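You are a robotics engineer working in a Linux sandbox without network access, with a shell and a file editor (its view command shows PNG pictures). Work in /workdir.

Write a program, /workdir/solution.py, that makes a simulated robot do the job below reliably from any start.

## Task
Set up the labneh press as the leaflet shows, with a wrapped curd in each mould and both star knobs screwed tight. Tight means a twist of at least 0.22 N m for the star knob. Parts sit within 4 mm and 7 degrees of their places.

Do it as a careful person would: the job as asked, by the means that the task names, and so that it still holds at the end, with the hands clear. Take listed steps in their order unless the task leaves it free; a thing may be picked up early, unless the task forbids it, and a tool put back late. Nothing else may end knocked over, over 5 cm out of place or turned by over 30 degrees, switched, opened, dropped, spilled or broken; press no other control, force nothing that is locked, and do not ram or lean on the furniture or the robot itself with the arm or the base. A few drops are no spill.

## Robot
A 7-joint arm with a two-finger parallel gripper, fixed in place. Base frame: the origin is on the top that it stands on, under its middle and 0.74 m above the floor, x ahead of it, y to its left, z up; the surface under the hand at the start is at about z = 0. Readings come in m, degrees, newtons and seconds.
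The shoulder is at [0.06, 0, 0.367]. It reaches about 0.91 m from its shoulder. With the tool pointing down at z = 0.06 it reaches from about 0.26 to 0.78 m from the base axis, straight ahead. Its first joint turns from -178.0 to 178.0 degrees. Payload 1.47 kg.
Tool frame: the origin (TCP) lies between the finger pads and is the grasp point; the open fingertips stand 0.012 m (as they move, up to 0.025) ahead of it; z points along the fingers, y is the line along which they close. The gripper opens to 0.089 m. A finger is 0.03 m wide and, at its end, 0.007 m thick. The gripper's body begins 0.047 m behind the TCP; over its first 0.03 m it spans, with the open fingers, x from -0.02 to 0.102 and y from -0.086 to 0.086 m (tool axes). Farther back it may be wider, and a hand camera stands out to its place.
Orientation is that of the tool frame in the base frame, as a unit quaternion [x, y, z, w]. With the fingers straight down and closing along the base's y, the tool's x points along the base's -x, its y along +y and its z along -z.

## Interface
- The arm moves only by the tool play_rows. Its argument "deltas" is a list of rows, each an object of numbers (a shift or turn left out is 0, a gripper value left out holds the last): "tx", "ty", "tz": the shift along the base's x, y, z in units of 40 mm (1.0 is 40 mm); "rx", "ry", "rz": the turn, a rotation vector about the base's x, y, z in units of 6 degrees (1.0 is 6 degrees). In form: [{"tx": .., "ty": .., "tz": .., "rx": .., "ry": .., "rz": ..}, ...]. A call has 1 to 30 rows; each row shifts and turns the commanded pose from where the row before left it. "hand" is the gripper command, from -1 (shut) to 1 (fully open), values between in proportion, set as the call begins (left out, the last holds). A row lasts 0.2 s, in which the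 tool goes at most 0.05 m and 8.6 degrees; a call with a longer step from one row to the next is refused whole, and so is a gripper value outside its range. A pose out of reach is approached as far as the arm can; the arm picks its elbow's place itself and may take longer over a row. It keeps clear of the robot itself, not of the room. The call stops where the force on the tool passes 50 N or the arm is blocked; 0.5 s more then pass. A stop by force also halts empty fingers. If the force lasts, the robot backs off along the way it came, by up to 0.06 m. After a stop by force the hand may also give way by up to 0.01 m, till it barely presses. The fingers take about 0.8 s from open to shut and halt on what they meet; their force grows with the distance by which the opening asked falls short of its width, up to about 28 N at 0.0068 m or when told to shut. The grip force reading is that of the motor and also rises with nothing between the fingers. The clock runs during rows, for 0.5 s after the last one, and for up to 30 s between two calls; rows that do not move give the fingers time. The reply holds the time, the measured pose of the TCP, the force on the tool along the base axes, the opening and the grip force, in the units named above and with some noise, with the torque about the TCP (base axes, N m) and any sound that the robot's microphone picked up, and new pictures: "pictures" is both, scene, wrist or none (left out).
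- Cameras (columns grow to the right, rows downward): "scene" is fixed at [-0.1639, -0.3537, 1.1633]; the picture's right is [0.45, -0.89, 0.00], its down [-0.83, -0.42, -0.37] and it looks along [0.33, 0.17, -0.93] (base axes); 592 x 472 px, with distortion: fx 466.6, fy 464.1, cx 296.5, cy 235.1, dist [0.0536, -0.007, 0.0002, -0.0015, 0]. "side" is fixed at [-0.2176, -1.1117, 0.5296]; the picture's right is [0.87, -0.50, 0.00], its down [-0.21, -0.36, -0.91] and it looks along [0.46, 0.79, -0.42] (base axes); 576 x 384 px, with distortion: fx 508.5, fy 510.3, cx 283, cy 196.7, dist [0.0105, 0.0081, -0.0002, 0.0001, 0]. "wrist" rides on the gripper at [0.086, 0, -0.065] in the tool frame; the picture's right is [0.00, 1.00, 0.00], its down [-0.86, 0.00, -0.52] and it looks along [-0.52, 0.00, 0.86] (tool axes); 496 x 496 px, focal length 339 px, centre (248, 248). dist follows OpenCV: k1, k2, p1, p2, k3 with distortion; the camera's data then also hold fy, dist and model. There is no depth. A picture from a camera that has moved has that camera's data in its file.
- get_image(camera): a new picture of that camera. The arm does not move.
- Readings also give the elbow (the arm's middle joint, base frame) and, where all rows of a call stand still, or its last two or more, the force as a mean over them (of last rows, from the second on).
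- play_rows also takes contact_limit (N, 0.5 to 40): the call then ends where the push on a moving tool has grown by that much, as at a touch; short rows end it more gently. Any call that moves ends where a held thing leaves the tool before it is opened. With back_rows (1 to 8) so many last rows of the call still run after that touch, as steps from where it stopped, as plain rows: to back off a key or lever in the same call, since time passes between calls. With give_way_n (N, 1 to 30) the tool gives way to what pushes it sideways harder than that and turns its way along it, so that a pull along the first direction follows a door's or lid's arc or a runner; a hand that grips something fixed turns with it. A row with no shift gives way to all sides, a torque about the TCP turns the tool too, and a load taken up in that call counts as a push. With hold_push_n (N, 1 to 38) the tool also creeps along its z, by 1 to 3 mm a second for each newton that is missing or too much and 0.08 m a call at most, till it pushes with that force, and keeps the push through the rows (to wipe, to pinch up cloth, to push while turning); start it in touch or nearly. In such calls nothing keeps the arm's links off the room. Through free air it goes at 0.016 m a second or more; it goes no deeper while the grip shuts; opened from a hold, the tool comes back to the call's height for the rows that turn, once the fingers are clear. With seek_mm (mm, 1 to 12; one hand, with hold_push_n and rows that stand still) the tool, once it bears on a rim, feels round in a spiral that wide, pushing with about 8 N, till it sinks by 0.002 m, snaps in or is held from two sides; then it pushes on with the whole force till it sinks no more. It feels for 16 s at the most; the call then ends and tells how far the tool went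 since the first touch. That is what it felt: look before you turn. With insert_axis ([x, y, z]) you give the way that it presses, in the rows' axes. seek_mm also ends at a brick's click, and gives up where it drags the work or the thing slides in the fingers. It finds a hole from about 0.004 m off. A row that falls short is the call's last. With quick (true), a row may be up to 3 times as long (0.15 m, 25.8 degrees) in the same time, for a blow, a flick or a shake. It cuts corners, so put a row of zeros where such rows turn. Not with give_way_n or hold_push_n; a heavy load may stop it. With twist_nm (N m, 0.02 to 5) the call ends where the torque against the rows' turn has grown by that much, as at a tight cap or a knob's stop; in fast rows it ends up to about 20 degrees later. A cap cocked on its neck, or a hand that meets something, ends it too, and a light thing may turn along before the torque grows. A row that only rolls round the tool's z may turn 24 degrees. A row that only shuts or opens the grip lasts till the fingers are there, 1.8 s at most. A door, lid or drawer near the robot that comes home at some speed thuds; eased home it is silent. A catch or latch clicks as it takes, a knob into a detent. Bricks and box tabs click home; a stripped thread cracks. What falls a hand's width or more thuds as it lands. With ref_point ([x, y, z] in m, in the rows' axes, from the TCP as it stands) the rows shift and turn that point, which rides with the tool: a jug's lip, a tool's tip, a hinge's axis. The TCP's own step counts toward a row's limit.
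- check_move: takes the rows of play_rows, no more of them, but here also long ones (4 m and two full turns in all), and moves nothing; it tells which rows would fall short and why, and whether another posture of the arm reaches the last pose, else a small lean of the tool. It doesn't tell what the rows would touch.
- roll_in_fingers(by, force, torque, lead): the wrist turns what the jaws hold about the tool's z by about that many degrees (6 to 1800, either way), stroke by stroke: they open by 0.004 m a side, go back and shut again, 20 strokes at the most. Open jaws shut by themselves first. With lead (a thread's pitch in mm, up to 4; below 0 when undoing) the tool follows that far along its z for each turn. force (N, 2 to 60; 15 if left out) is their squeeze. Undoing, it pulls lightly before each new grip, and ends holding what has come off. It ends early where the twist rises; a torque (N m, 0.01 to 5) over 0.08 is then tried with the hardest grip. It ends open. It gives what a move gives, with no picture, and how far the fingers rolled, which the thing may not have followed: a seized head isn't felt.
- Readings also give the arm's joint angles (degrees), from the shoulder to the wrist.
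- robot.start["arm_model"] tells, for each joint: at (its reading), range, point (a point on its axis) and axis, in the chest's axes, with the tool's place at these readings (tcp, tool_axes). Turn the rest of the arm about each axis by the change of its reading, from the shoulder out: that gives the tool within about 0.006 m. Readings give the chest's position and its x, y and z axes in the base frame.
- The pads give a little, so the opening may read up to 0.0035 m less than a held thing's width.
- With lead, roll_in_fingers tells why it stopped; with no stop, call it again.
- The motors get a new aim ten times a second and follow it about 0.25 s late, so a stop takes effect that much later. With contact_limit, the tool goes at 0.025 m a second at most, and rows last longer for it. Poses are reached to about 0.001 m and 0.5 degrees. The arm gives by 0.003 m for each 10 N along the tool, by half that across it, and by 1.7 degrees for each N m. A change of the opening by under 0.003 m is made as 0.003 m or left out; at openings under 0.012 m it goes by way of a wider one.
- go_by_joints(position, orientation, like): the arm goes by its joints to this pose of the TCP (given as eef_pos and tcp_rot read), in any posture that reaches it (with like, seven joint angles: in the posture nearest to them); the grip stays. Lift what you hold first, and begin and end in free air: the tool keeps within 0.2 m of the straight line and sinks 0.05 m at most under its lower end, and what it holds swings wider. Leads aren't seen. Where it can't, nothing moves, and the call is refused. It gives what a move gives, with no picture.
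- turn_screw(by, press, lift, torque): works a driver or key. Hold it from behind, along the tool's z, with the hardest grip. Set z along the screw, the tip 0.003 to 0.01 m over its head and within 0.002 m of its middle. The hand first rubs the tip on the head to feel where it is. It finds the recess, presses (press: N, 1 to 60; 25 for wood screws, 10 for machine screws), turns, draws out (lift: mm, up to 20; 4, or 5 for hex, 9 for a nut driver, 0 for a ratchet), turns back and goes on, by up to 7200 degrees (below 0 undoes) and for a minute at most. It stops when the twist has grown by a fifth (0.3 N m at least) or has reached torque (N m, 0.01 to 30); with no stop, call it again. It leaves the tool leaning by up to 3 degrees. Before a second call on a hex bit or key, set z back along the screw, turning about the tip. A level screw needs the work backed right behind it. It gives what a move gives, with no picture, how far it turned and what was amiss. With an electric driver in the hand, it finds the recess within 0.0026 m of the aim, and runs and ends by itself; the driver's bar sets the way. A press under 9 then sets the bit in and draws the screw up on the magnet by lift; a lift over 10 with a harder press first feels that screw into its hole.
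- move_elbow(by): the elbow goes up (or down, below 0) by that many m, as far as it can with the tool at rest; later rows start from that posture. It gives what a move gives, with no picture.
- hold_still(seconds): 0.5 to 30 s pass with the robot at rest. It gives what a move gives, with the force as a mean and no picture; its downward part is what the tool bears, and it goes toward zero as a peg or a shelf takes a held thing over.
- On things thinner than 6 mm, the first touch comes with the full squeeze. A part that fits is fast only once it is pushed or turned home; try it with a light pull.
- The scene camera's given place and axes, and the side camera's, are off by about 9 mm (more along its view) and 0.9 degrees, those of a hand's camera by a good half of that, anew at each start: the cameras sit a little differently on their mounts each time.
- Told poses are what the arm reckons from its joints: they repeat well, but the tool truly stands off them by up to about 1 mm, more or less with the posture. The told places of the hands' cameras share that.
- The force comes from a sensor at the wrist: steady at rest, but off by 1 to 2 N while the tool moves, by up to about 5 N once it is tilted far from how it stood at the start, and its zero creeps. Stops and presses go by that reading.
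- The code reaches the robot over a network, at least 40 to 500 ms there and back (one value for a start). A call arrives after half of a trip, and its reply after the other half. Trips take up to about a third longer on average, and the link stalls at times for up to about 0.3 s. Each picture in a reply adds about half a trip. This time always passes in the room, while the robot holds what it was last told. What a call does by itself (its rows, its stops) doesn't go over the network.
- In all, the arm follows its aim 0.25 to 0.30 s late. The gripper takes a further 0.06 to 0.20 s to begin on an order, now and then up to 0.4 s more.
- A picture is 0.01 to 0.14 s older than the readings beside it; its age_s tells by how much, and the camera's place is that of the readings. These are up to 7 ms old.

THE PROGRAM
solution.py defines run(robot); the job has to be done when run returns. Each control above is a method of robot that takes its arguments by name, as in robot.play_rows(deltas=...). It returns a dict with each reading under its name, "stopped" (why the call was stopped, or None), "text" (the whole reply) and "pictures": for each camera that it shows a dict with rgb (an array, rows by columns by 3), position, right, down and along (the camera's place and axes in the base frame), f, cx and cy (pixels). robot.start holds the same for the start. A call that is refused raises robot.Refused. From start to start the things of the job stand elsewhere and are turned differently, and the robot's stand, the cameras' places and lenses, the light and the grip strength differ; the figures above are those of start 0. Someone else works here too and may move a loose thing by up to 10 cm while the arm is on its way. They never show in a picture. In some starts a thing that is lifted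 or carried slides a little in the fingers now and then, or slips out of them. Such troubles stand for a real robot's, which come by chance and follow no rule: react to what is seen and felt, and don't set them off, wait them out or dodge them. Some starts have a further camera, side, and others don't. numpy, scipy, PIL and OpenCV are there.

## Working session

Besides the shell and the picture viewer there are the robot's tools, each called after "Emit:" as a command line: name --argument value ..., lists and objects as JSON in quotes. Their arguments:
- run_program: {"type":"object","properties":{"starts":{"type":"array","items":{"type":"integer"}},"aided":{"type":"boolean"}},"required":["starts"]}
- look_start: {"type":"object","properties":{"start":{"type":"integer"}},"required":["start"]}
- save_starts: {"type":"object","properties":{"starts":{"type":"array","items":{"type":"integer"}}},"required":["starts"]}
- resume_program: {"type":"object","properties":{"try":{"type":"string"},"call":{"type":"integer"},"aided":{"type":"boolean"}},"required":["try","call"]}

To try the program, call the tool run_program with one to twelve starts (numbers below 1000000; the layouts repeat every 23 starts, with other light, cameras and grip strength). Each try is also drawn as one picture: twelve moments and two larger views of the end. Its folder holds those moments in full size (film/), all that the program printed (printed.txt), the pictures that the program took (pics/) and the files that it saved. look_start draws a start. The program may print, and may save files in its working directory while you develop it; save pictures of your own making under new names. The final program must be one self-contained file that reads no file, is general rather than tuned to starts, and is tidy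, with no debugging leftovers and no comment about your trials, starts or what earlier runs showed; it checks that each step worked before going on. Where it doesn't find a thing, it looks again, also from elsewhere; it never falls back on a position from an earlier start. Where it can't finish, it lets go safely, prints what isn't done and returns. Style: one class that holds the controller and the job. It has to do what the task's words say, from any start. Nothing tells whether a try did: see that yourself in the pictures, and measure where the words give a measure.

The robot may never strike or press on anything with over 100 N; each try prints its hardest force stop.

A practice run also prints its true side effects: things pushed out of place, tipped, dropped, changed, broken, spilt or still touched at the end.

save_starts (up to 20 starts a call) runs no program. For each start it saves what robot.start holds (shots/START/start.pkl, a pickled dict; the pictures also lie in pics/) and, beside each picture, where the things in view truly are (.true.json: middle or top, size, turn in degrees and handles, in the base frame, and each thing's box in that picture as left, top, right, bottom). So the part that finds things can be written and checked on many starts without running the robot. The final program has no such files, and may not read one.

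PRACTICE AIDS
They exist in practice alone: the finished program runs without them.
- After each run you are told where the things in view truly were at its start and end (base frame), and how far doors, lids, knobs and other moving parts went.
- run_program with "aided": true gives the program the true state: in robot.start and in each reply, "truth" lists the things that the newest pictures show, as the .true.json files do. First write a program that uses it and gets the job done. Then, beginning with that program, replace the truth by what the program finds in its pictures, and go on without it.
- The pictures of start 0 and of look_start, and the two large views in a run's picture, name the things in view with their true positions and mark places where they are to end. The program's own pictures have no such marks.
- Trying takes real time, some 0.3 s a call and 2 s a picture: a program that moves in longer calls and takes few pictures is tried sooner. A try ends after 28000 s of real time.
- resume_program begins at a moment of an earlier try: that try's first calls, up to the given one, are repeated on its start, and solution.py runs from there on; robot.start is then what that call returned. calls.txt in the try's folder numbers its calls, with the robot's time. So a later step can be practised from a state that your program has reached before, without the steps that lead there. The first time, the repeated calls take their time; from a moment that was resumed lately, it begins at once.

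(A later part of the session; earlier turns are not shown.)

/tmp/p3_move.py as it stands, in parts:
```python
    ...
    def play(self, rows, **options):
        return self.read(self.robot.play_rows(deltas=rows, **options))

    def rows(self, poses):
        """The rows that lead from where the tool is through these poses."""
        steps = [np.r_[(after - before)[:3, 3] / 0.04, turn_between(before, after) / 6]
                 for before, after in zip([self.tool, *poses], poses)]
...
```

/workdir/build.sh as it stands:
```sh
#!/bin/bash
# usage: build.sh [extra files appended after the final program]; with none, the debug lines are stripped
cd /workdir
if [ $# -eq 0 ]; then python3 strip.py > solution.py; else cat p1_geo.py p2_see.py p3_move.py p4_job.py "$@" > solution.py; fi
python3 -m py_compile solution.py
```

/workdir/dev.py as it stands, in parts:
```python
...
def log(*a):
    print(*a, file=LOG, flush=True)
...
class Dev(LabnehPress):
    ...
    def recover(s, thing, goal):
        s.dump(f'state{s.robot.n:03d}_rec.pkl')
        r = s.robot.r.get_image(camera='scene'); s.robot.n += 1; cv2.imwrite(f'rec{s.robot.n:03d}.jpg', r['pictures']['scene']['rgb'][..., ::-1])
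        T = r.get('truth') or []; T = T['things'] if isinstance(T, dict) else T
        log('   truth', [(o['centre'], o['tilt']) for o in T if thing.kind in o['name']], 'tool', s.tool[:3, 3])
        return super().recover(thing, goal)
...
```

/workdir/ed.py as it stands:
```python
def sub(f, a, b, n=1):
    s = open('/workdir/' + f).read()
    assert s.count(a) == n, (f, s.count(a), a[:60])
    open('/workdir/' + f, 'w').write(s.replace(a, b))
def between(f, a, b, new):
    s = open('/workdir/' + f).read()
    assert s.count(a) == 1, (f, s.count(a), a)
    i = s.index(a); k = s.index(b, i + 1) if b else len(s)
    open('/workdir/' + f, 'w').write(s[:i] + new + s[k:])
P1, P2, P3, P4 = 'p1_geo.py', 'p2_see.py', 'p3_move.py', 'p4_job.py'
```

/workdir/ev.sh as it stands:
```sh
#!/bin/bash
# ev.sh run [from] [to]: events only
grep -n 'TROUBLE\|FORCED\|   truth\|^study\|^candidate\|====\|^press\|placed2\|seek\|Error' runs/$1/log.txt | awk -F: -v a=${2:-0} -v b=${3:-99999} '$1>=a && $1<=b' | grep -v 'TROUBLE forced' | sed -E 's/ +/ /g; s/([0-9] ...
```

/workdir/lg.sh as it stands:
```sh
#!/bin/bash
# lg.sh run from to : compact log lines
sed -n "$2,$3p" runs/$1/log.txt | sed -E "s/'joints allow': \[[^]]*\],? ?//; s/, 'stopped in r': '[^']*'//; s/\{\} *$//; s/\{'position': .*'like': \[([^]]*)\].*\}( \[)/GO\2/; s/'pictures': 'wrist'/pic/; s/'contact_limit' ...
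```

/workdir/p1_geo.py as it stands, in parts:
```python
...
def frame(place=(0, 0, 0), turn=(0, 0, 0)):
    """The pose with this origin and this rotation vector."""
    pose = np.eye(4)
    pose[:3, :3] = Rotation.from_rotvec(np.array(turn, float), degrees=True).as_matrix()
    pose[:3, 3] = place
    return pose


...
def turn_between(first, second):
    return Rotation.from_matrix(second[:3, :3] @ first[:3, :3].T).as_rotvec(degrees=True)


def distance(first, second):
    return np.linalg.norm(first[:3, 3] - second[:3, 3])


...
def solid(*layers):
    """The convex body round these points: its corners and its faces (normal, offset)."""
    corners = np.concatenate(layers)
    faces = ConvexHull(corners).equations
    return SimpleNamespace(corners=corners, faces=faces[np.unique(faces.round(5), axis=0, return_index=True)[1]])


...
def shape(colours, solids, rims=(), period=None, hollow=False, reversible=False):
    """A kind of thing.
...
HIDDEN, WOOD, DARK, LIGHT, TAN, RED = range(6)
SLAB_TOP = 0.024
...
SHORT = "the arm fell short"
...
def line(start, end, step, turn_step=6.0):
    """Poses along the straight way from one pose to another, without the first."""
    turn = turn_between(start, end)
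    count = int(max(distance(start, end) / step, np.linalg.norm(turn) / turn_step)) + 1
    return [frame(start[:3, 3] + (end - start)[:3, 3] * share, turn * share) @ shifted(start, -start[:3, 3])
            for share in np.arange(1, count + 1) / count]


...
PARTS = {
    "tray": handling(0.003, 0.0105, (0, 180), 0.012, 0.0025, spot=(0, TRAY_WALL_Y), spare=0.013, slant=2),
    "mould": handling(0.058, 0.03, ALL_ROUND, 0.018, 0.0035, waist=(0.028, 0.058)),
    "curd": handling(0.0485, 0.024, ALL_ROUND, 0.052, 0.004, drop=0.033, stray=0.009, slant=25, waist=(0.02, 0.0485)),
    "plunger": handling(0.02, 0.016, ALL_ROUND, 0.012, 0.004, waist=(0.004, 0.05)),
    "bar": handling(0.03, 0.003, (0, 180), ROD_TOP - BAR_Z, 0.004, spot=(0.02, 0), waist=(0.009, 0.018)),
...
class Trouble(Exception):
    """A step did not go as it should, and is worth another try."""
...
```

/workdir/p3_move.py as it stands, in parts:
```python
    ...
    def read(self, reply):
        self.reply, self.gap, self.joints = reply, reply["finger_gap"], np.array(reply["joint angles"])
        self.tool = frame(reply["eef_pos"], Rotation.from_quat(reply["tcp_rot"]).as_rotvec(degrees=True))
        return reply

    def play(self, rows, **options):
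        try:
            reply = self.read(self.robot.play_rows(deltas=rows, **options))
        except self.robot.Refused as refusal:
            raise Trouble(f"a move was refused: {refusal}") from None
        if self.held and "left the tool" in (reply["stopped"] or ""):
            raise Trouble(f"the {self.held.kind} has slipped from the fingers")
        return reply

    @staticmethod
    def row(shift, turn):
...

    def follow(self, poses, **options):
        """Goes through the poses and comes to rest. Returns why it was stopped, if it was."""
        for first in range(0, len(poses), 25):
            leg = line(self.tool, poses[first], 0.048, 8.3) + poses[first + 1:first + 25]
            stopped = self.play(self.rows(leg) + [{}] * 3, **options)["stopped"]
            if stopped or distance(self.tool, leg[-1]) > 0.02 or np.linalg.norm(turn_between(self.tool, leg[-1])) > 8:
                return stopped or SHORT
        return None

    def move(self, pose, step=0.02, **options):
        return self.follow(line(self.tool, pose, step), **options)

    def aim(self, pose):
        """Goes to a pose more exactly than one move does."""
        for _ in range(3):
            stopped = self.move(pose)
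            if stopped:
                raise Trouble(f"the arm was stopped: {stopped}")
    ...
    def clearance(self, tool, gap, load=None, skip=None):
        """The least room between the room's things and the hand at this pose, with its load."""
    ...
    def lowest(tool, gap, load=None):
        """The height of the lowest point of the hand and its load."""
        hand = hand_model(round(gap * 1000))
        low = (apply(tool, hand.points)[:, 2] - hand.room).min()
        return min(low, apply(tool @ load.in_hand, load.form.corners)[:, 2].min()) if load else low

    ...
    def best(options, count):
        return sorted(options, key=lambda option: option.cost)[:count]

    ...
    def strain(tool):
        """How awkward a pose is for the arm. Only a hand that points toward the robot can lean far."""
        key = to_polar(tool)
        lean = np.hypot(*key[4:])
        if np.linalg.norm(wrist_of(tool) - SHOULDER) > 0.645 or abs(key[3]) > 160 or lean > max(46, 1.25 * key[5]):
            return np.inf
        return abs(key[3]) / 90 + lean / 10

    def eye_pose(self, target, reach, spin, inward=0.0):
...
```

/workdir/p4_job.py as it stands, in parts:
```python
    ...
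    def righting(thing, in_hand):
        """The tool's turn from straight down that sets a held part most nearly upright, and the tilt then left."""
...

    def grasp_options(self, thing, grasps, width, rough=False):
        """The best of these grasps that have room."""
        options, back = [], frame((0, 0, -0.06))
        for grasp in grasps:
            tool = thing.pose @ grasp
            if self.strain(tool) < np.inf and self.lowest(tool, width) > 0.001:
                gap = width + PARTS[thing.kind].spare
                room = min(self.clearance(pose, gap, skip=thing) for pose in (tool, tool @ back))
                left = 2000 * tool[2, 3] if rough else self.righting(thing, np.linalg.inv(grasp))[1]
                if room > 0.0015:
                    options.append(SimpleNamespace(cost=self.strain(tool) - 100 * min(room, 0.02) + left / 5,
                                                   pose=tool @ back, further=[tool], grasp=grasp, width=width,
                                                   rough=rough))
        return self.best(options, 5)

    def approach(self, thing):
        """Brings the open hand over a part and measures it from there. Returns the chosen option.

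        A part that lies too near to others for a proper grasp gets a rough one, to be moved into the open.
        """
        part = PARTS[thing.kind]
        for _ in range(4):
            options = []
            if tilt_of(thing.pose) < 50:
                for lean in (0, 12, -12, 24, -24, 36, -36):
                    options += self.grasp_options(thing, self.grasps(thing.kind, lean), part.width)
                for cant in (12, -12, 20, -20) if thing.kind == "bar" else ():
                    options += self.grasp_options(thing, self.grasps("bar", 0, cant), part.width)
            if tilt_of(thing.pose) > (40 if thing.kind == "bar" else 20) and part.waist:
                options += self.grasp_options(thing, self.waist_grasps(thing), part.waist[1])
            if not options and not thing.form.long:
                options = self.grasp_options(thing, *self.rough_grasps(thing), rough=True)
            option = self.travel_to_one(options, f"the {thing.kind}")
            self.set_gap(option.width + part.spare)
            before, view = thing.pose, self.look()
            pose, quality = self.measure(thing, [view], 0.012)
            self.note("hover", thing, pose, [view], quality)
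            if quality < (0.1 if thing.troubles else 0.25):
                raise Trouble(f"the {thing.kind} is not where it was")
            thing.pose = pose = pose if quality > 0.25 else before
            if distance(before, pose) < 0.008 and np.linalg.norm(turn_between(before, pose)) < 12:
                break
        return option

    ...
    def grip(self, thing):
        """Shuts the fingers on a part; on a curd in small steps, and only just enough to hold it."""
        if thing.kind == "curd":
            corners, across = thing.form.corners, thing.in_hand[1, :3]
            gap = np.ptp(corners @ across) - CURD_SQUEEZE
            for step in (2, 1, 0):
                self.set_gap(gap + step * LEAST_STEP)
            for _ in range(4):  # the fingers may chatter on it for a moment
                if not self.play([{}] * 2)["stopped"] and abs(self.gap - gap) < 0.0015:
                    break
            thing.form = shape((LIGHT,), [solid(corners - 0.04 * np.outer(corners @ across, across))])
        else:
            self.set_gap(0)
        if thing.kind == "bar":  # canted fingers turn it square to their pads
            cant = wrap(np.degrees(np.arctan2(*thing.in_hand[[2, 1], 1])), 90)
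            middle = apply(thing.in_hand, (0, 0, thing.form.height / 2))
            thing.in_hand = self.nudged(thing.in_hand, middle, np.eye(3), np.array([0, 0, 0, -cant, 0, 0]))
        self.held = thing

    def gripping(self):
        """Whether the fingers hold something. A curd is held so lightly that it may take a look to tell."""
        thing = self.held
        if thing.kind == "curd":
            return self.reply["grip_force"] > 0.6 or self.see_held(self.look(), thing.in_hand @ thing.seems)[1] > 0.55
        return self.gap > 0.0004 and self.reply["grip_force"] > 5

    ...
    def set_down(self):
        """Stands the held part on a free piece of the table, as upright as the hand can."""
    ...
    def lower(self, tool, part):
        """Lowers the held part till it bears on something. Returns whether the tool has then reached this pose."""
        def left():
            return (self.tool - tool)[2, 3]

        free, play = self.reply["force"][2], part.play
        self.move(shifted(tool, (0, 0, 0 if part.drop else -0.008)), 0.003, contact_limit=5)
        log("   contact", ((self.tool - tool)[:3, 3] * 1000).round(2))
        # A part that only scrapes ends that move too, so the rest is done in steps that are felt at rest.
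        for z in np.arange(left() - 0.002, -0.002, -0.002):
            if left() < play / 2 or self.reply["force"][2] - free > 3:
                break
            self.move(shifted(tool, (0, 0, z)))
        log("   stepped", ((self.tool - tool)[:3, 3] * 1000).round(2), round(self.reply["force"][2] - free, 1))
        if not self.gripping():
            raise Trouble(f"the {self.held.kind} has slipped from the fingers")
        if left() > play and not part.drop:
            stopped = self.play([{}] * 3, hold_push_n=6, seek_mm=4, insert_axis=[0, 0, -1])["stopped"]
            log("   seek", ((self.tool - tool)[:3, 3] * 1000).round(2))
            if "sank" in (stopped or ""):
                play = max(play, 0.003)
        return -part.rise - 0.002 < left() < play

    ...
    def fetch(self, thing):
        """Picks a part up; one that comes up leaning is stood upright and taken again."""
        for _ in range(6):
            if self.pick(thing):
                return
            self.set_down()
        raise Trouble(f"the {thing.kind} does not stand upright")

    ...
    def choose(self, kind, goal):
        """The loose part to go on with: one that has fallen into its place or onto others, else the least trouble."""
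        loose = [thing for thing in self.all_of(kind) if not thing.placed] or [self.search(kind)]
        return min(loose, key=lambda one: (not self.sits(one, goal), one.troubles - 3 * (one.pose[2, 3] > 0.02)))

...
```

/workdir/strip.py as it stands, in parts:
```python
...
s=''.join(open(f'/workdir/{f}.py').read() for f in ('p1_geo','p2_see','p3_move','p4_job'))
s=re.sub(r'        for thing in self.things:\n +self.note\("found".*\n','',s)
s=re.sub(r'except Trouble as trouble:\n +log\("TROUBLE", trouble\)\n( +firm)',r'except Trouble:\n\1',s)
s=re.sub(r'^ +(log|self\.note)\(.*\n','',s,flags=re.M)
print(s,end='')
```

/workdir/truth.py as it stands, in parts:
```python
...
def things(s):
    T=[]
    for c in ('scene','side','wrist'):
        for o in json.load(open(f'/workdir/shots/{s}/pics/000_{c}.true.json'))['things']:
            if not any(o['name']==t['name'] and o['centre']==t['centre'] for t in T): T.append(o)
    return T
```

```bash
cd /workdir && ./lg.sh 034_start162 1195 1346 170 | grep -v '^ *$' | grep 'roll_in\|^knob\|TROUBLE\|go_by' | tail -70; grep -c . runs/034_start162/calls.txt
```

```text
knob knob [ 0.198 -0.0996 0.1364] yaw -21.3 tilt 0.0 q 0.46 err [ 0. 0.4 -0.6] true tilt 0 yaw 9.0
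knob knob [ 0.1982 -0.0996 0.136 ] yaw -142.2 tilt 0.0 q 0.49 err [ 0.2 0.4 -1. ] true tilt 0 yaw -111.0
knob knob [ 0.1981 -0.0995 0.1355] yaw 98.8 tilt 0.0 q 0.49 err [ 0.1 0.5 -0.5] true tilt 0 yaw 129.0
knob knob [ 0.198 -0.0997 0.1349] yaw -20.8 tilt 0.0 q 0.48 err [-0. 0.3 -1.1] true tilt 0 yaw 9.0
knob knob [ 0.1982 -0.0996 0.1351] yaw -21.0 tilt 0.0 q 0.57 err [ 0.2 0.4 -0.9] true tilt 0 yaw 9.0
knob knob [ 0.1981 -0.0996 0.1349] yaw -140.8 tilt 0.0 q 0.48 err [ 0.1 0.4 -0.1] true tilt 0 yaw -111.0
knob knob [ 0.198 -0.0997 0.1343] yaw 99.1 tilt 0.0 q 0.51 err [ 0. 0.3 -0.7] true tilt 0 yaw 129.0
knob knob [ 0.1759 -0.2985 0.1331] yaw -113.9 tilt 0.0 q 0.57 err [-0.1 -0.5 -0.9] true tilt 0 yaw -144.0
knob knob [ 0.198 -0.0997 0.1339] yaw -20.4 tilt 0.0 q 0.58 err [ 0. 0.3 -1.1] true tilt 0 yaw 9.0
959
```

```bash
cd /workdir && ./ev.sh 034_start177 | cut -c1-170 | sed -n 1,70p; cat slips.py
```

```text
72:==== install tray
126:study tray [ 0.107 -0.191 0.022] yaw -179.0 tilt 0.0 q 0.69 err [ 0.1 0.3 -1.5] T 0
127:==== install mould
170:==== install mould
238:==== install curd
278:==== install curd
296:TROUBLE the curd has slipped from the fingers
297: truth [([0.312 -0.456 0.02] 0) ([0.143 -0.191 0.053] 0)] tool [ 0.195 -0.400 0.188]
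312:press base [ 0.107 -0.191 0. ] yaw 1.5 tilt 0.0 q 0.71 err [ 0.1 -0.3 0.5] T 0
323:candidate curd [ 0.312 -0.456 0. ] yaw 0.0 tilt 0.0 q 0.79 err [ 0.1 -0.4 0. ] T 0
336:study curd [ 0.311 -0.456 0. ] yaw 0.1 tilt 0.0 q 0.80 err [-0.1 -0.1 0. ] T 0
357:TROUBLE the curd has slipped from the fingers
358: truth [([0.16 -0.426 0.024] 90) ([0.143 -0.191 0.053] 0)] tool [ 0.170 -0.370 0.362]
373:press base [ 0.107 -0.191 0. ] yaw 1.5 tilt 0.0 q 0.74 err [ 0.1 -0.4 0.5] T 0
384:candidate curd [ 0.127 -0.437 -0. ] yaw -0.0 tilt 0.0 q 0.22 err [-0.2 -0.2 -4. ] T 90
396:study curd [ 0.134 -0.456 0.024] yaw 35.9 tilt 89.4 q 0.86 err [0.5 0. 0.4] T 90
432:study curd [ 0.074 -0.418 0.024] yaw -0.5 tilt 89.9 q 0.86 err [ 0.3 -0.2 0.2] T 90
471:study curd [ 0.074 -0.416 0.024] yaw 10.4 tilt 89.2 q 0.87 err [ 0.1 -0.3 0.4] T 90
511:study curd [ 0.073 -0.415 0.024] yaw -17.0 tilt 89.5 q 0.87 err [-0.1 -0.4 0.4] T 90
539:TROUBLE the curd has slipped from the fingers
540: truth [([0.074 -0.398 0.024] 90) ([0.143 -0.191 0.053] 0)] tool [ 0.074 -0.409 0.034 ]
561:press base [ 0.107 -0.191 0. ] yaw 1.5 tilt 0.0 q 0.74 err [-0. -0.3 0.5] T 0
571:study curd [ 0.076 -0.461 0.024] yaw 35.1 tilt 89.4 q 0.87 err [ 0.6 -0.2 0.4] T 90
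609:study curd [ 0.074 -0.418 0.024] yaw 45.7 tilt 89.5 q 0.87 err [ 0.3 -0.1 0.4] T 90
646:study curd [ 0.074 -0.416 0.024] yaw -56.8 tilt 88.9 q 0.88 err [ 0.4 -0.2 0.5] T 90
686:study curd [ 0.074 -0.417 0.024] yaw -46.2 tilt 89.5 q 0.88 err [ 0.6 -0.3 0.3] T 90
726:study curd [ 0.074 -0.418 0.024] yaw 35.3 tilt 89.2 q 0.88 err [ 0.2 -0.1 0.4] T 90
763:study curd [ 0.074 -0.414 0.024] yaw -16.5 tilt 89.2 q 0.88 err [ 0.3 -0.1 0.4] T 90
791:TROUBLE the curd has slipped from the fingers
792: truth [([0.074 -0.398 0.027] 96) ([0.143 -0.191 0.053] 0)] tool [ 0.073 -0.408 0.037]
813:press base [ 0.107 -0.191 0. ] yaw 1.5 tilt 0.0 q 0.73 err [ 0.1 -0.2 0.5] T 0
823:study curd [ 0.074 -0.419 0.024] yaw -27.8 tilt 89.5 q 0.88 err [ 0.1 -0.7 0.4] T 90
863:study curd [ 0.072 -0.416 0.024] yaw -9.9 tilt 89.5 q 0.87 err [ 0. -0.5 0.4] T 90
898:study curd [ 0.074 -0.416 0.024] yaw 27.6 tilt 89.5 q 0.88 err [ 0.3 -0.7 0.3] T 90
913:TROUBLE the curd has slipped from the fingers
914: truth [([0.074 -0.396 0.024] 90) ([0.143 -0.191 0.053] 0)] tool [ 0.073 -0.402 0.039]
937:press base [ 0.107 -0.191 0. ] yaw 1.5 tilt 0.0 q 0.73 err [ 0.1 -0.3 0.5] T 0
947:study curd [ 0.073 -0.415 0.024] yaw 21.9 tilt 89.4 q 0.88 err [-0.4 0.1 0.3] T 90
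977:TROUBLE the curd has slipped from the fingers
978: truth [([0.074 -0.398 0.025] 90) ([0.143 -0.191 0.053] 0)] tool [ 0.073 -0.410 0.036]
999:press base [ 0.107 -0.191 0. ] yaw 1.5 tilt 0.0 q 0.76 err [ 0.1 -0.3 0.5] T 0
1009:study curd [ 0.073 -0.419 0.024] yaw 39.2 tilt 89.2 q 0.87 err [ 0.5 -0.1 0.4] T 90
1051:study curd [ 0.073 -0.418 0.024] yaw -45.2 tilt 89.3 q 0.88 err [-0.2 0.3 0.4] T 90
1092:study curd [ 0.074 -0.414 0.024] yaw 39.6 tilt 89.2 q 0.87 err [ 0.5 -0.4 0.4] T 90
1132:study curd [ 0.069 -0.412 0.024] yaw -49.6 tilt 89.4 q 0.88 err [-0.2 -0.3 0.4] T 90
1174:study curd [ 0.074 -0.416 0.024] yaw -27.8 tilt 89.4 q 0.86 err [0.2 0.1 0.4] T 90
1200:TROUBLE the curd has slipped from the fingers
1201: truth [([0.075 -0.398 0.024] 90) ([0.143 -0.191 0.053] 0)] tool [ 0.074 -0.409 0.033]
1216:press base [ 0.107 -0.191 0. ] yaw 1.5 tilt 0.0 q 0.75 err [ 0.3 -0.4 0.5] T 0
1227:candidate curd [ 0.074 -0.395 -0. ] yaw -0.0 tilt 0.0 q 0.27 err [-0.1 2.1 -4. ] T 90
1237:study curd [ 0.074 -0.418 0.024] yaw 10.5 tilt 89.6 q 0.86 err [-0.3 -0.5 0.3] T 90
1265:TROUBLE the curd has slipped from the fingers
1266: truth [([0.075 -0.398 0.028] 93) ([0.143 -0.191 0.053] 0)] tool [ 0.074 -0.410 0.040]
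1289:press base [ 0.107 -0.191 0. ] yaw 1.5 tilt 0.0 q 0.69 err [ 0.2 -0.5 0.5] T 0
1299:study curd [ 0.073 -0.418 0.024] yaw 7.1 tilt 89.4 q 0.88 err [-0. 0. 0.4] T 90
1336:study curd [ 0.074 -0.411 0.024] yaw -13.6 tilt 89.1 q 0.86 err [ 0.6 -0.5 0.4] T 90
1376:study curd [ 0.074 -0.417 0.024] yaw -2.8 tilt 89.2 q 0.87 err [0.5 0.3 0.4] T 90
1397:TROUBLE the curd has slipped from the fingers
1398: truth [([0.074 -0.398 0.038] 90) ([0.143 -0.191 0.053] 0)] tool [ 0.073 -0.403 0.054]
1421:press base [ 0.107 -0.191 0. ] yaw 1.5 tilt 0.0 q 0.70 err [ 0.1 -0.3 0.5] T 0
1431:study curd [ 0.073 -0.417 0.024] yaw 14.5 tilt 89.2 q 0.88 err [ 0.4 -0.1 0.4] T 90
1457:TROUBLE the curd has slipped from the fingers
import re,glob,sys,collections
for f in sorted(glob.glob('runs/*/log.txt')):
    r=f.split('/')[1]
    if not (int(sys.argv[1])<=int(r[:3])<=int(sys.argv[2])): continue
    L=open(f).read()
    if 'FORCED' in L or 'juggle' in L: continue
    L=L.split('\n'); out=[]; gap=0
    for i,l in enumerate(L):
        g=re.search(r'\] g ([\d.]+) ',l)
        if g: gap=float(g.group(1))
        if l.startswith('   bias'):
            k=L[i-1].split()[1]; out.append(k[:2]+(f'{gap*1000:.0f}' if k=='curd' else ''))
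        if l.startswith('   slide') and out:
            w=[float(x) for x in re.findall(r'-?\d+\.\d*',l)]
            if max(map(abs,w[:3]))>1.5 or max(map(abs,w[3:]))>3: out[-1]+=f'~{w[2]:.0f}'
        if l.startswith('TROUBLE') and 'slipped' in l and out: out[-1]+='!'
    s=' '.join(out)
    if '!' in s or '~' in s: print(r[1:3]+'_'+r[9:],s[:170])
```

```bash
cd /workdir && ./lg.sh 034_start177 284 297 200; echo; ./lg.sh 034_start177 342 358 200; echo; ./lg.sh 034_start177 518 540 200; echo; ./lg.sh 034_start177 1384 1398 200; python3 slips.py 26 34
```

```text
 #217 t377 play4 [0.3578 -0.4694 0.1027] F [0.1 0.2 0.7] g 0.0685 0.1 q [-53 35 -4 108 5 37 -1] 
 #218 t380 play15 {cl: 6} [0.3573 -0.4698 0.0477] F [0.4 0.6 0.8] g 0.0685 0.0 q [-55 43 -3 106 3 31 0] 
 #219 t382 play1 {hand 0.15} [0.3573 -0.4698 0.0476] F [0.4 0.5 0.6] g 0.0515 0.1 q [-55 43 -3 106 3 31 0] 
 #220 t383 play1 {hand 0.08} [0.3574 -0.4698 0.0476] F [0.7 0.6 0.9] g 0.0483 0.0 q [-55 43 -3 106 3 31 0] 
 #221 t384 play1 {hand 0.01} [0.3574 -0.4699 0.0479] F [0.2 0.2 1.4] g 0.0448 1.0 q [-55 42 -3 106 3 31 0] 
 #222 t385 play2 [0.3574 -0.4699 0.0479] F [0.5 0.3 1.6] g 0.0448 1.6 q [-55 42 -3 106 3 31 0] 
 #223 t386 play1 {pic} [0.3574 -0.4699 0.0479] F [0.5 0.3 1.6] g 0.0448 1.2 q [-55 42 -3 106 3 31 0] 
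view 38
held curd [ 0.3567 -0.4688 -0.001 ] yaw -0.1 tilt 0.3 q 0.90 err [-0.3 0.3 -1. ] true tilt 0 yaw 44.0
 bias [-1.5 -0.13 1.22] [-0. 0.2 -0. ]
 #224 t390 play13 {cl: 9.6} [0.358 -0.4693 0.0922] F [0.0 0.4 -0.1] g 0.0448 1.2 q [-54 37 -4 108 3 36 0] 
 #226 t392 play17 [0.1956 -0.4008 0.1885] F [0.0 0.1 0.8] g 0.0445 0.0 q [-75 4 3 137 0 39 1] {'stopped': 'stopped in row 8: the held thing left the tool; the commanded pose is ' 'heard': 'thud'}
TROUBLE the curd has slipped from the fingers
 truth [([0.312 -0.456 0.02] 0) ([0.143 -0.191 0.053] 0)] tool [ 0.1956 -0.4008 0.1885]

 #268 t466 play4 [0.312 -0.4559 0.1021] F [0.1 0.2 0.5] g 0.0685 0.1 q [-57 30 -4 116 4 34 -4] 
 #269 t469 play14 {cl: 6} [0.3117 -0.456 0.0469] F [0.2 0.0 0.5] g 0.0685 0.0 q [-58 38 -3 115 4 27 -4] 
 #270 t470 play1 {hand 0.15} [0.3117 -0.456 0.0469] F [0.1 0.0 0.8] g 0.0515 0.0 q [-58 38 -3 115 5 27 -4] 
 #271 t472 play1 {hand 0.08} [0.3117 -0.4561 0.0469] F [-0.2 -0.1 0.8] g 0.0483 0.3 q [-58 38 -3 115 5 27 -4] 
 #272 t473 play1 {hand 0.01} [0.3117 -0.4561 0.0471] F [-0.2 0.3 1.2] g 0.0451 1.2 q [-58 38 -3 115 5 27 -4] 
 #273 t474 play2 [0.3117 -0.4561 0.0471] F [0.0 0.2 1.2] g 0.0451 1.7 q [-58 38 -3 115 5 27 -4] 
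 #274 t475 play1 {pic} [0.3117 -0.4561 0.0471] F [0.0 0.2 1.2] g 0.0451 1.3 q [-58 38 -3 115 5 27 -4] 
view 50
held curd [ 0.3112 -0.4551 -0.0011] yaw -0.2 tilt 0.5 q 0.89 err [-0.7 0.7 -1.1] true tilt 0 yaw 34.0
 bias [-1.51 -0.04 1.27] [ 0. -0.53 0. ]
 #275 t478 play13 {cl: 9.2} [0.3123 -0.4566 0.092] F [-0.2 -0.1 -0.3] g 0.0451 1.3 q [-57 32 -4 116 4 32 -4] 
 #277 t483 play15 [0.0739 -0.2697 0.2696] F [0.0 0.0 -0.2] g 0.0451 1.4 q [-87 -38 0 159 0 58 0] 
 #279 t484 play2 [0.074 -0.2698 0.2696] F [0.0 -0.1 -0.1] g 0.0451 1.1 q [-87 -38 0 159 0 58 0] 
 #280 t487 play11 [0.1523 -0.3349 0.324] F [-0.1 -0.2 -0.4] g 0.0451 1.3 q [-85 -35 -2 155 32 49 -29] 
 #281 t488 play11 [0.1703 -0.3705 0.3628] F [-0.2 -0.1 0.4] g 0.0445 0.0 q [-82 -34 -5 153 46 44 -42] {'stopped': 'stopped in row 5: the held thing left the tool; the commanded pose is ' 'heard': 'thu
TROUBLE the curd has slipped from the fingers
 truth [([0.16 -0.426 0.024] 90) ([0.143 -0.191 0.053] 0)] tool [ 0.1703 -0.3705 0.3628]

 #419 t730 play1 {pic} [0.0734 -0.4216 0.096] F [0.0 -0.2 1.1] g 0.0688 0.1 q [-119 33 31 118 -20 55 16] 
view 81
hover curd [ 0.0739 -0.4156 0.0242] yaw -17.0 tilt 89.5 q 0.53 err [ 0. -0.6 0.4] true tilt 90 yaw 180.0
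 #420 t732 play4 [0.074 -0.4198 0.0917] F [0.1 0.2 0.8] g 0.0688 0.0 q [-119 33 31 119 -19 54 16] 
 #421 t735 play15 {cl: 6} [0.0745 -0.4007 0.0397] F [0.0 -0.3 0.6] g 0.0688 0.1 q [-116 38 27 122 -23 47 19] 
 #422 t736 play1 {hand 0.15} [0.0745 -0.4007 0.0397] F [0.1 -0.2 0.7] g 0.052 0.0 q [-116 38 27 122 -23 47 19] 
 #423 t738 play1 {hand 0.08} [0.0744 -0.4007 0.0397] F [-0.3 -0.1 0.7] g 0.048 0.2 q [-116 38 27 122 -23 47 19] 
 #424 t739 play1 {hand 0.01} [0.0745 -0.4008 0.0398] F [0.0 -0.3 1.1] g 0.0456 0.9 q [-116 38 27 122 -23 47 19] 
 #425 t740 play2 [0.0745 -0.4008 0.0398] F [0.1 -0.1 1.0] g 0.0451 1.6 q [-116 38 27 122 -23 47 19] 
 #426 t741 play1 {pic} [0.0745 -0.4008 0.0398] F [0.3 -0.3 1.2] g 0.0456 1.2 q [-116 38 27 122 -23 47 19] 
view 82
held curd [ 0.0743 -0.4152 0.0243] yaw -16.9 tilt 90.4 q 0.68 err [ 0.5 -0.2 0.1] true tilt 90 yaw 180.0
 bias [-0.51 0.04 0.2 ] [0. 0.98 0.02]
 #427 t744 play13 {cl: 9.2} [0.0739 -0.4001 0.0847] F [-0.1 -0.1 0.0] g 0.0451 0.1 q [-119 31 31 123 -20 52 17] 
 #428 t745 play1 {pic} [0.0739 -0.4002 0.0847] F [0.1 -0.1 -0.1] g 0.0451 0.8 q [-119 31 31 123 -20 52 17] 
view 83
 supports 0.58 0.71 0.71
held curd [ 0.0738 -0.4147 0.0692] yaw -16.9 tilt 90.3 q 0.71 err [-0.1 0.3 0.1] true tilt 90 yaw 180.0
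 slide [-0.37 -0.02 0.11] [0. 0.9 0.07]
 #430 t750 play6 [0.0742 -0.4097 0.0823] F [-0.2 -0.1 -0.1] g 0.0451 0.8 q [-113 44 28 104 -17 73 15] 
 #431 t754 play20 {cl: 4} [0.074 -0.4095 0.034] F [0.2 0.0 1.7] g 0.0451 1.0 q [-112 50 26 102 -20 69 16] {'stopped': 'stopped in row 17: the held thing left the tool; the commanded pose is'}
TROUBLE the curd has slipped from the fingers
 truth [([0.074 -0.398 0.024] 90) ([0.143 -0.191 0.053] 0)] tool [ 0.074 -0.4095 0.034 ]

 #1124 t2014 play4 [0.0745 -0.4225 0.0915] F [0.6 0.0 -0.2] g 0.0685 0.0 q [-132 40 46 118 -32 59 25] 
 #1125 t2017 play15 {cl: 6} [0.074 -0.4036 0.0401] F [0.4 0.1 -0.5] g 0.0685 0.1 q [-129 44 40 120 -36 52 27] 
 #1126 t2019 play1 {hand 0.15} [0.0741 -0.4035 0.04] F [0.4 0.1 -0.7] g 0.0512 0.1 q [-129 44 40 120 -36 52 27] 
 #1127 t2020 play1 {hand 0.08} [0.0741 -0.4035 0.04] F [0.3 0.2 -0.6] g 0.0483 0.1 q [-129 45 40 120 -36 52 27] 
 #1128 t2022 play1 {hand 0.01} [0.074 -0.4035 0.04] F [0.3 0.3 -0.8] g 0.0464 4.7 q [-129 45 40 120 -36 52 27] {'stopped': 'stopped in row 1: the held thing left the tool; the commanded pose is '}
 #1129 t2023 play2 [0.074 -0.4036 0.0401] F [0.5 0.6 -0.5] g 0.0448 0.9 q [-129 45 40 120 -36 52 27] 
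 #1130 t2023 play1 {pic} [0.074 -0.4036 0.0401] F [0.6 0.6 -0.6] g 0.0448 0.5 q [-129 45 40 120 -36 52 27] 
view 234
held curd [ 0.074 -0.417 0.0242] yaw -2.9 tilt 90.3 q 0.73 err [0. 1. 0.] true tilt 90 yaw -180.0
 bias [-0.9 0.02 0.31] [0. 1.48 0.04]
 #1131 t2024 play1 {pic} [0.074 -0.4036 0.0401] F [0.6 0.5 -0.5] g 0.0448 1.2 q [-129 45 40 120 -36 52 27] 
view 235
 #1132 t2026 play13 {cl: 8.5} [0.0736 -0.4038 0.0542] F [0.4 0.0 -1.5] g 0.0448 0.5 q [-130 42 42 120 -35 53 26] {'stopped': 'stopped in row 4: the held thing left the tool; the commanded pose is '}
TROUBLE the curd has slipped from the fingers
 truth [([0.074 -0.398 0.038] 90) ([0.143 -0.191 0.053] 0)] tool [ 0.0736 -0.4038 0.0542]
26_35 tr mo~3 mo cu43 cu45 cu42 pl pl~5 ba ba~5 co co!
26_39 tr mo~6 mo cu42 cu42!
26_45 tr mo mo~-2 mo cu43 cu43 cu42 pl pl ba co co kn kn kn
26_46 tr~2 mo mo mo cu43 cu42 pl pl ba co co kn kn kn
26_51 tr mo mo~-2 mo cu42 cu45 pl pl ba co co kn kn
26_57 tr mo~-2 mo cu42 cu42 cu42~-2 cu42 pl pl ba co co co kn kn
26_60 tr tr mo mo cu43 cu46!~-3 cu45 pl pl pl ba~-1 co co co kn kn kn
27_35 tr mo~4 mo cu43! cu42 cu43~2 pl pl ba ba co co co~-2 kn!
27_39 tr mo mo cu45!~6 cu42~6 cu43~2 pl pl ba~3 co~-2 co kn kn
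27_44 tr~5 mo!
27_49 tr mo mo mo~5~5 cu42 cu43 cu43 pl pl! pl pl ba ba co co kn kn
27_56 tr~10 mo mo cu42
27_59 tr mo mo cu43 cu42 pl pl ba co co kn~1 kn
27_64 tr~12 mo mo cu43 cu43 pl pl ba~3 co co co kn kn kn
32_153 tr~3 mo mo cu43 cu43 pl pl ba co co co kn kn kn
32_158 tr tr mo~2 mo cu41 cu43 pl pl ba co co kn kn kn
32_93 tr mo~3 mo cu43!~2 cu35 cu55 cu38 cu54 cu40~-13 cu57
32_94 tr mo mo cu43 cu42 pl pl ba co co kn kn kn~2 kn kn~-2
32_99 tr mo mo! mo mo cu45 cu39 cu43 pl pl~1 ba ba co co kn kn! kn kn
34_162 tr~11~-2 tr~4 tr mo mo cu44 cu45 cu46! cu46! cu45 pl pl ba co co! co kn kn
34_165 tr mo mo~4 cu45! cu45 cu45 pl pl! pl pl ba~4 co co~-2 kn kn
34_166 tr! tr~4 tr mo mo~-2 mo cu45 cu45 pl pl ba ba co co kn kn
34_169 tr! tr mo mo cu45 cu45 pl pl pl ba co co kn kn
34_171 tr mo mo! mo mo mo mo mo cu46 cu45! cu45 pl! pl pl ba! ba co co kn kn
34_173 tr! tr mo mo~15~2 cu45 cu44 cu45 pl! pl pl ba ba co co co kn kn
34_174 tr! tr~8! tr mo! mo mo cu45 cu45 pl pl ba co co kn kn
34_177 tr mo mo cu46 cu45! cu45! cu46 cu45 cu45 cu46!~-15 cu45 cu46 cu46 cu46 cu45 cu45!~-4 cu45 cu45! cu45!~-4 cu45 cu45 cu45 cu45 cu46! cu45!~2 cu45~9 cu45 cu45! cu45!~-10
34_182 tr mo mo~-3 mo cu45 cu45 cu45 pl pl ba co co co kn kn kn
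```

```bash
cd /workdir && cat stress.py opt.py quick.py devrun.py; sed -n 1,200p dev.py; cat strip.py
```

```text
class Dev(Dev):
    """Practice only: drops parts over and over on the way to the press."""
    armed = False
    def follow(s, poses, **o):
        if s.armed and s.held and not o and len(poses) > 4:
            lo, hi = s.armed; s.armed = False
            k = int(np.clip(s.rng.uniform(lo, hi) * len(poses), 1, len(poses) - 1))
            super().follow(poses[:k])
            log('FORCED DROP', s.held.kind, k, len(poses))
            s.read(s.robot.play_rows(deltas=s.rows(poses[k:k + 2]), hand=float(min(1, 2 * (s.gap + .012) / OPEN - 1))))
            raise Trouble('forced drop')
        return super().follow(poses, **o)
    def juggle(s, kind, host, place, drops, where, seat):
        goal = host.pose @ frame(place); thing = None; fails = 0
        log('==== juggle', kind)
        while fails < 6:
            try:
                if thing: s.recover(thing, goal).troubles = fails + 1
                thing = s.choose(kind, goal)
                if s.sits(thing, goal): s.settle(thing, goal); log('==== fell into place'); return thing
                s.fetch(thing); log('==== held straight after', fails, 'fails t', s.reply['clock']); fails = 0
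                if not drops:
                    if not seat: s.set_down(); thing.troubles = 5; return thing
                    s.seat(host, place); s.check_place(thing, goal); s.settle(thing, goal); return thing
                drops -= 1; s.armed = where
                s.carry(s.places([goal @ frame(turn=(0, 0, y)) for y in ((0, 180) if thing.form.period == 180 else ALL_ROUND)], PARTS[kind].rise - PARTS[kind].drop))
                s.armed = False; s.set_gap(s.gap + .012); raise Trouble('forced drop')
            except Trouble as t:
                s.armed = False; log('TROUBLE', t); fails += 'forced' not in str(t)
        log('==== GAVE UP', kind)
    def assemble(s):
        s.survey(); s.rng = np.random.default_rng(int(abs(s.base.pose[:2, 3]).sum() * 1e7))
        PLAN(s)
LIMIT = 1300
def PLAN(s):
    x, y = s.base.pose[:2, 3]
    if abs(x - .445) < .01 or abs(x - .143) < .01:
        for n in range(3): s.juggle('knob', s.base, (.1, 0, KNOB_ON_Z), 2, (.1, .6), False)
    else:
        tray = s.juggle('tray', s.base, (0, 0, SLAB_TOP), 1, (.75, .95), True)
        for x in (-SEAT_X, SEAT_X): s.juggle('mould', tray, (x, 0, FLOOR), 2, (.75, .98), True)

QUICK = True; LIMIT = 3000
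def run(robot):
    job = Dev(Spy(robot))
    try:
        job.run()
    except Exception:
        log(traceback.format_exc()); print(traceback.format_exc()[-300:])
    log('END')
    job.dump('state.pkl')


import pickle, time, traceback
np.set_printoptions(precision=4, suppress=True, linewidth=170)
T0 = time.time()
LOG = open('log.txt', 'w')
def log(*a):
    print(*a, file=LOG, flush=True)
class Spy:
    def __init__(s, robot):
        s.r = robot; s.n = 0; s.start = robot.start; s.Refused = robot.Refused
    def __getattr__(s, name):
        f = getattr(s.r, name)
        def g(**k):
            s.n += 1
            if time.time() - T0 > LIMIT: raise RuntimeError('time cap')
            r = f(**k)
            o = {a: b for a, b in k.items() if a != 'deltas'}
            if name == 'check_move':
                if 'would fall short' in r: log(f'  #{s.n} check', str(r['would fall short'])[:200])
            else:
                extra = {a[:12]: (b[:70] if isinstance(b, str) and name == 'play_rows' else b) for a, b in r.items() if a not in ('mean force', 'text', 'clock', 'eef_pos', 'tcp_rot', 'force', 'torque', 'finger_gap', 'grip_force', 'joint angles', 'elbow', 'chest position', 'chest axes', 'pictures', 'truth') and b}
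                log(f"  #{s.n} t{r['clock']:.0f} {name[:4]}{len(k.get('deltas', []))}", o or '', r['eef_pos'], 'F', r['force'], 'g', r['finger_gap'], r['grip_force'], 'q', [round(x) for x in r['joint angles']], extra or '')
            return r
        return g
class Dev(LabnehPress):
    nview = 0; truth = []
    def look(s):
        v = super().look(); s.nview += 1; v.n = s.nview
        p = dict(s.reply['pictures']['wrist']); p.update(tcp=s.tool[:3, 3], gap=s.gap, mount=s.mount, truth=s.reply.get('truth'), things=[(t.kind, t.pose) for t in s.things], held=(s.held.kind, s.held.in_hand) if s.held else None)
        pickle.dump(p, open(f'v{v.n:03d}.pkl', 'wb')); log('view', v.n)
        s.truth = s.reply.get('truth') or []
        return v
    def note(s, what, thing, pose=None, views=(), q=None):
        pose = thing.pose if pose is None else pose
        c = apply(pose, (0, 0, thing.form.height / 2)); e = ''
        T = s.truth['things'] if isinstance(s.truth, dict) else s.truth
        T = [o for o in T if thing.kind in o['name']]
        if T:
            o = min(T, key=lambda o: np.linalg.norm(c - o['centre'])); e = f"err {((c - o['centre']) * 1000).round(1)} true tilt {o['tilt']} yaw {o['yaw']}"
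        log(what, thing.kind, pose[:3, 3], f'yaw {yaw_of(pose):.1f} tilt {tilt_of(pose):.1f}', '' if q is None else f'q {q:.2f}', e)
        for v in views[-1:]:
            im = np.ascontiguousarray(v.image.clip(0, 255).astype(np.uint8)[..., ::-1])
            pts = s.outline(thing, pose, v)[0]
            for x, y in s.project(v, apply(pose, pts))[::2]:
                if 0 <= x < 495 and 0 <= y < 495: im[int(round(y)), int(round(x))] = (0, 255, 0)
            cv2.imwrite(f'o{v.n:03d}_{what}_{thing.kind}.jpg', im)
    def dump(s, name):
        pickle.dump({k: v for k, v in s.__dict__.items() if k not in ('robot', 'reply', 'truth')}, open(name, 'wb'))
    def install(s, *a):
        s.dump(f'state{s.robot.n:03d}.pkl'); log('==== install', a[0], 'state', s.robot.n)
        return super().install(*a)
    def recover(s, thing, goal):
        s.dump(f'state{s.robot.n:03d}_rec.pkl')
        r = s.robot.r.get_image(camera='scene'); s.robot.n += 1; cv2.imwrite(f'rec{s.robot.n:03d}.jpg', r['pictures']['scene']['rgb'][..., ::-1])
        T = r.get('truth') or []; T = T['things'] if isinstance(T, dict) else T
        log('   truth', [(o['centre'], o['tilt']) for o in T if thing.kind in o['name']], 'tool', s.tool[:3, 3])
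        return super().recover(thing, goal)
    def quick(s): return QUICK and min(to_polar(s.base.pose @ frame((x, 0, 0)))[0] for x in (-.1, .1)) > .245
    def run_down(s, knob): s.turn_knob(knob, 360, 0) if s.quick() else super().run_down(knob)
    def tighten(s, knobs): s.quick() or super().tighten(knobs)
import re
s=''.join(open(f'/workdir/{f}.py').read() for f in ('p1_geo','p2_see','p3_move','p4_job'))
s=re.sub(r'        for thing in self.things:\n +self.note\("found".*\n','',s)
s=re.sub(r'except Trouble as trouble:\n +log\("TROUBLE", trouble\)\n( +firm)',r'except Trouble:\n\1',s)
s=re.sub(r'^ +(log|self\.note)\(.*\n','',s,flags=re.M)
print(s,end='')
```

```bash
cd /workdir && mkdir -p old/c10 && cp p*.py old/c10/ && cat > /tmp/e1.py <<'EOF'
from ed import *
sub(P4, '''thing.form = shape((LIGHT,), [solid(corners - 0.04 * np.outer(corners @ across, across))])''',
 '''thing.form = shape((LIGHT,), [solid(corners - 0.04 * np.outer(corners @ across, across))], reversible=True)''')
sub(P3, '''        try:
            reply = self.read(self.robot.play_rows(deltas=rows, **options))
        except self.robot.Refused as refusal:
            raise Trouble(f"a move was refused: {refusal}") from None
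        if self.held and "left the tool" in (reply["stopped"] or ""):
            raise Trouble(f"the {self.held.kind} has slipped from the fingers")
        return reply
''', '''        try:
            return self.read(self.robot.play_rows(deltas=rows, **options))
        except self.robot.Refused as refusal:
            raise Trouble(f"a move was refused: {refusal}") from None
''')
between(P3, '''    def follow(self, poses, **options):''', '''    def move(self, pose''', '''    def follow(self, poses, **options):
        """Goes through the poses and comes to rest. Returns why it was stopped, if it was."""
        for first in range(0, len(poses), 25):
            leg = poses[first:first + 25]
            for _ in range(5):
                rows = self.rows(line(self.tool, leg[0], 0.048, 8.3) + leg[1:])
                stopped = self.play(rows + [{}] * 3, **options)["stopped"]
                if not (self.held and "left the tool" in (stopped or "")):
                    break
                if self.held.kind != "curd" or not self.gripping():  # a light grip may only flicker
                    raise Trouble(f"the {self.held.kind} has slipped from the fingers")
                leg = leg[np.argmin([np.linalg.norm(pose - self.tool) for pose in leg]):]
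            if stopped or distance(self.tool, leg[-1]) > 0.02 or np.linalg.norm(turn_between(self.tool, leg[-1])) > 8:
                return stopped or SHORT
        return None

''')
sub(P4, '''        if not self.gripping():
            raise Trouble(f"the {self.held.kind} has slipped from the fingers")
        if left() > play and not part.drop:''', '''        if not part.drop and not self.gripping():
            raise Trouble(f"the {self.held.kind} has slipped from the fingers")
        if not part.drop and left() > play:''')
sub(P4, '''                left = 2000 * tool[2, 3] if rough else self.righting(thing, np.linalg.inv(grasp))[1]
''', '''                turn, left = self.righting(thing, np.linalg.inv(grasp))
                left = 2000 * tool[2, 3] if rough else left + max(0, turn[1] - 55) * 0.7
''')
EOF
cat ed.py; python3 /tmp/e1.py && grep -n "def follow" -A18 p3_move.py
```

```text
def sub(f, a, b, n=1):
    s = open('/workdir/' + f).read()
    assert s.count(a) == n, (f, s.count(a), a[:60])
    open('/workdir/' + f, 'w').write(s.replace(a, b))
def between(f, a, b, new):
    s = open('/workdir/' + f).read()
    assert s.count(a) == 1, (f, s.count(a), a)
    i = s.index(a); k = s.index(b, i + 1) if b else len(s)
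    open('/workdir/' + f, 'w').write(s[:i] + new + s[k:])
P1, P2, P3, P4 = 'p1_geo.py', 'p2_see.py', 'p3_move.py', 'p4_job.py'
24:    def follow(self, poses, **options):
25-        """Goes through the poses and comes to rest. Returns why it was stopped, if it was."""
26-        for first in range(0, len(poses), 25):
27-            leg = poses[first:first + 25]
28-            for _ in range(5):
29-                rows = self.rows(line(self.tool, leg[0], 0.048, 8.3) + leg[1:])
30-                stopped = self.play(rows + [{}] * 3, **options)["stopped"]
31-                if not (self.held and "left the tool" in (stopped or "")):
32-                    break
33-                if self.held.kind != "curd" or not self.gripping():  # a light grip may only flicker
34-                    raise Trouble(f"the {self.held.kind} has slipped from the fingers")
35-                leg = leg[np.argmin([np.linalg.norm(pose - self.tool) for pose in leg]):]
36-            if stopped or distance(self.tool, leg[-1]) > 0.02 or np.linalg.norm(turn_between(self.tool, leg[-1])) > 8:
37-                return stopped or SHORT
38-        return None
39-
40-    def move(self, pose, step=0.02, **options):
41-        return self.follow(line(self.tool, pose, step), **options)
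42-
```

```bash
cd /workdir && ./lg.sh 034_start162 236 252 200; cat > opt.py <<'EOF'
LIMIT = 1500
def topple(s, kind, n):
    far = frame((2, 2, 0))
    thing = s.choose(kind, far); log('==== topple', kind)
    for k in range(n + 1):
        for fails in range(6):
            try:
                if fails: s.recover(thing, far).troubles = fails; thing = s.things[-1] if thing not in s.things else thing
                s.fetch(thing); log('==== held straight after', fails, 'fails t', s.reply['clock']); break
            except Trouble as t: log('TROUBLE', t)
        else: log('==== GAVE UP'); return
        try:
            if k < n:
                s.righting = lambda *a: ((0, 70, 0), 0); thing.troubles = 1
                log('FORCED topple')
            else: thing.troubles = 9
            try: s.set_down()
            finally: s.__dict__.pop('righting', None)
        except Trouble as t: log('TROUBLE', t); s.recover(thing, far); thing = s.things[-1] if not any(thing is o for o in s.things) else thing
def PLAN(s):
    topple(s, 'curd', 3); topple(s, 'mould', 1); topple(s, 'curd', 1)
EOF
sed -i 's/thing = s.things\[-1\] if thing not in s.things else thing/thing = s.things[-1] if not any(thing is o for o in s.things) else thing/' opt.py
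./build.sh quick.py dev.py opt.py stress.py devrun.py
```

```text
TROUBLE the arm was stopped on its way: stopped in row 1: the arm was blocked (arm near the robot's body); the commanded pose is now the measured one
 truth [([0.186 -0.199 0.034] 0)] tool [ 0.1451 -0.1941 0.0611]
 #184 t376 play4 [0.1451 -0.1941 0.0611] F [0.4 0.2 -0.1] g 0.0149 0.1 q [-90 7 33 177 33 -5 6] {'stops so far': 4}
 #185 t378 play16 {cl: 12} [0.1448 -0.1946 0.0788] F [-0.1 0.5 -0.1] g 0.0149 0.1 q [-87 -2 33 178 38 4 4] {'stopped': "stopped in row 6: the arm was blocked (arm near the robot's body); the" 'stops s
 #186 check row 6 7 8 9 10 11 12 13 (row 6: the arm would meet the robot's body; short by 0.008 m and 2.0 degrees; another posture of the arm reaches the last pose)
 #187 check row 17 21 22 (row 17: the arm would meet the robot's body; short by 0.01 m and 4.0 degrees; another posture of the arm reaches the last pose)
 #189 t382 play10 [0.1189 -0.2875 0.2773] F [0.1 0.2 0.2] g 0.0149 0.0 q [-107 -37 27 154 18 60 33] {'stops so far': 5}
 #190 t383 play1 {pic} [0.1189 -0.2875 0.2773] F [0.1 0.1 -0.1] g 0.0149 0.2 q [-107 -37 27 154 18 60 33] {'stops so far': 5}
view 42
 #192 t389 play24 [0.2951 -0.1767 0.2774] F [0.2 0.2 -0.3] g 0.0149 0.1 q [-60 -35 22 155 14 59 -61] {'stops so far': 5}
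 #193 t390 play1 {pic} [0.2952 -0.1767 0.2774] F [0.4 0.1 0.0] g 0.0149 0.1 q [-60 -35 22 155 14 59 -61] {'stops so far': 5}
view 43
 #195 t394 play15 [0.2687 -0.3301 0.2553] F [0.2 0.5 -0.2] g 0.0149 0.1 q [-83 -2 25 130 1 62 -1] {'stops so far': 5}
 #196 t395 play1 {pic} [0.2686 -0.33 0.2553] F [0.4 0.4 0.1] g 0.0149 0.1 q [-83 -2 25 130 1 62 -1] {'stops so far': 5}
view 44
press base [ 0.1872 -0.1994 0. ] yaw 83.3 tilt 0.0 q 0.77 err [ 0.2 -0.4 0.5] true tilt 0 yaw -96.0
 #197 t397 play1 {hand 1.0} [0.2686 -0.33 0.2552] F [0.2 0.0 0.1] g 0.0888 0.1 q [-83 -2 25 130 1 62 -1] {'stops so far': 5}
```

```bash
cd /workdir && cat > /tmp/e2.py <<'EOF'
from ed import *
sub(P3, '''        return abs(key[3]) / 90 + lean / 10
''', '''        return abs(key[3]) / 90 + lean / 10 + 15 * max(0, 0.27 - key[0])
''')
between(P4, '''    def grasp_options(self''', '''    def approach(self''', '''    def sequel(self, thing, grasp):
        """How awkward a grasp makes what follows it: setting the part upright, or the tray on the press."""
        if thing.kind == "tray":
            seats = [self.base.pose @ frame((0, 0, SLAB_TOP), (0, 0, yaw)) for yaw in (0, 180)]
            return min(3, *(self.strain(seat @ grasp) for seat in seats))
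        turn, left = self.righting(thing, np.linalg.inv(grasp))
        return left / 5 + max(0, turn[1] - 55) / 7

    def grasp_options(self, thing, grasps, width, rough=False):
        """The best of these grasps that have room."""
        options, back = [], frame((0, 0, -0.06))
        for grasp in grasps:
            tool = thing.pose @ grasp
            if self.strain(tool) < np.inf and self.lowest(tool, width) > 0.001:
                gap = width + PARTS[thing.kind].spare
                room = min(self.clearance(pose, gap, skip=thing) for pose in (tool, tool @ back))
                if room > 0.0015:
                    cost = self.strain(tool) + (400 * tool[2, 3] if rough else self.sequel(thing, grasp))
                    options.append(SimpleNamespace(cost=cost - 100 * min(room, 0.02), pose=tool @ back, further=[tool],
                                                   grasp=grasp, width=width, rough=rough))
        return self.best(options, 5)

''')
EOF
python3 /tmp/e2.py; sed -i "s/    topple(s, 'curd', 3); topple(s, 'mould', 1); topple(s, 'curd', 1)/    s.install('tray', s.base, (0, 0, SLAB_TOP)); topple(s, 'curd', 3); topple(s, 'mould', 1); topple(s, 'curd', 1)/" opt.py; ./build.sh quick.py dev.py opt.py stress.py devrun.py
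```

```text
(no output)
```

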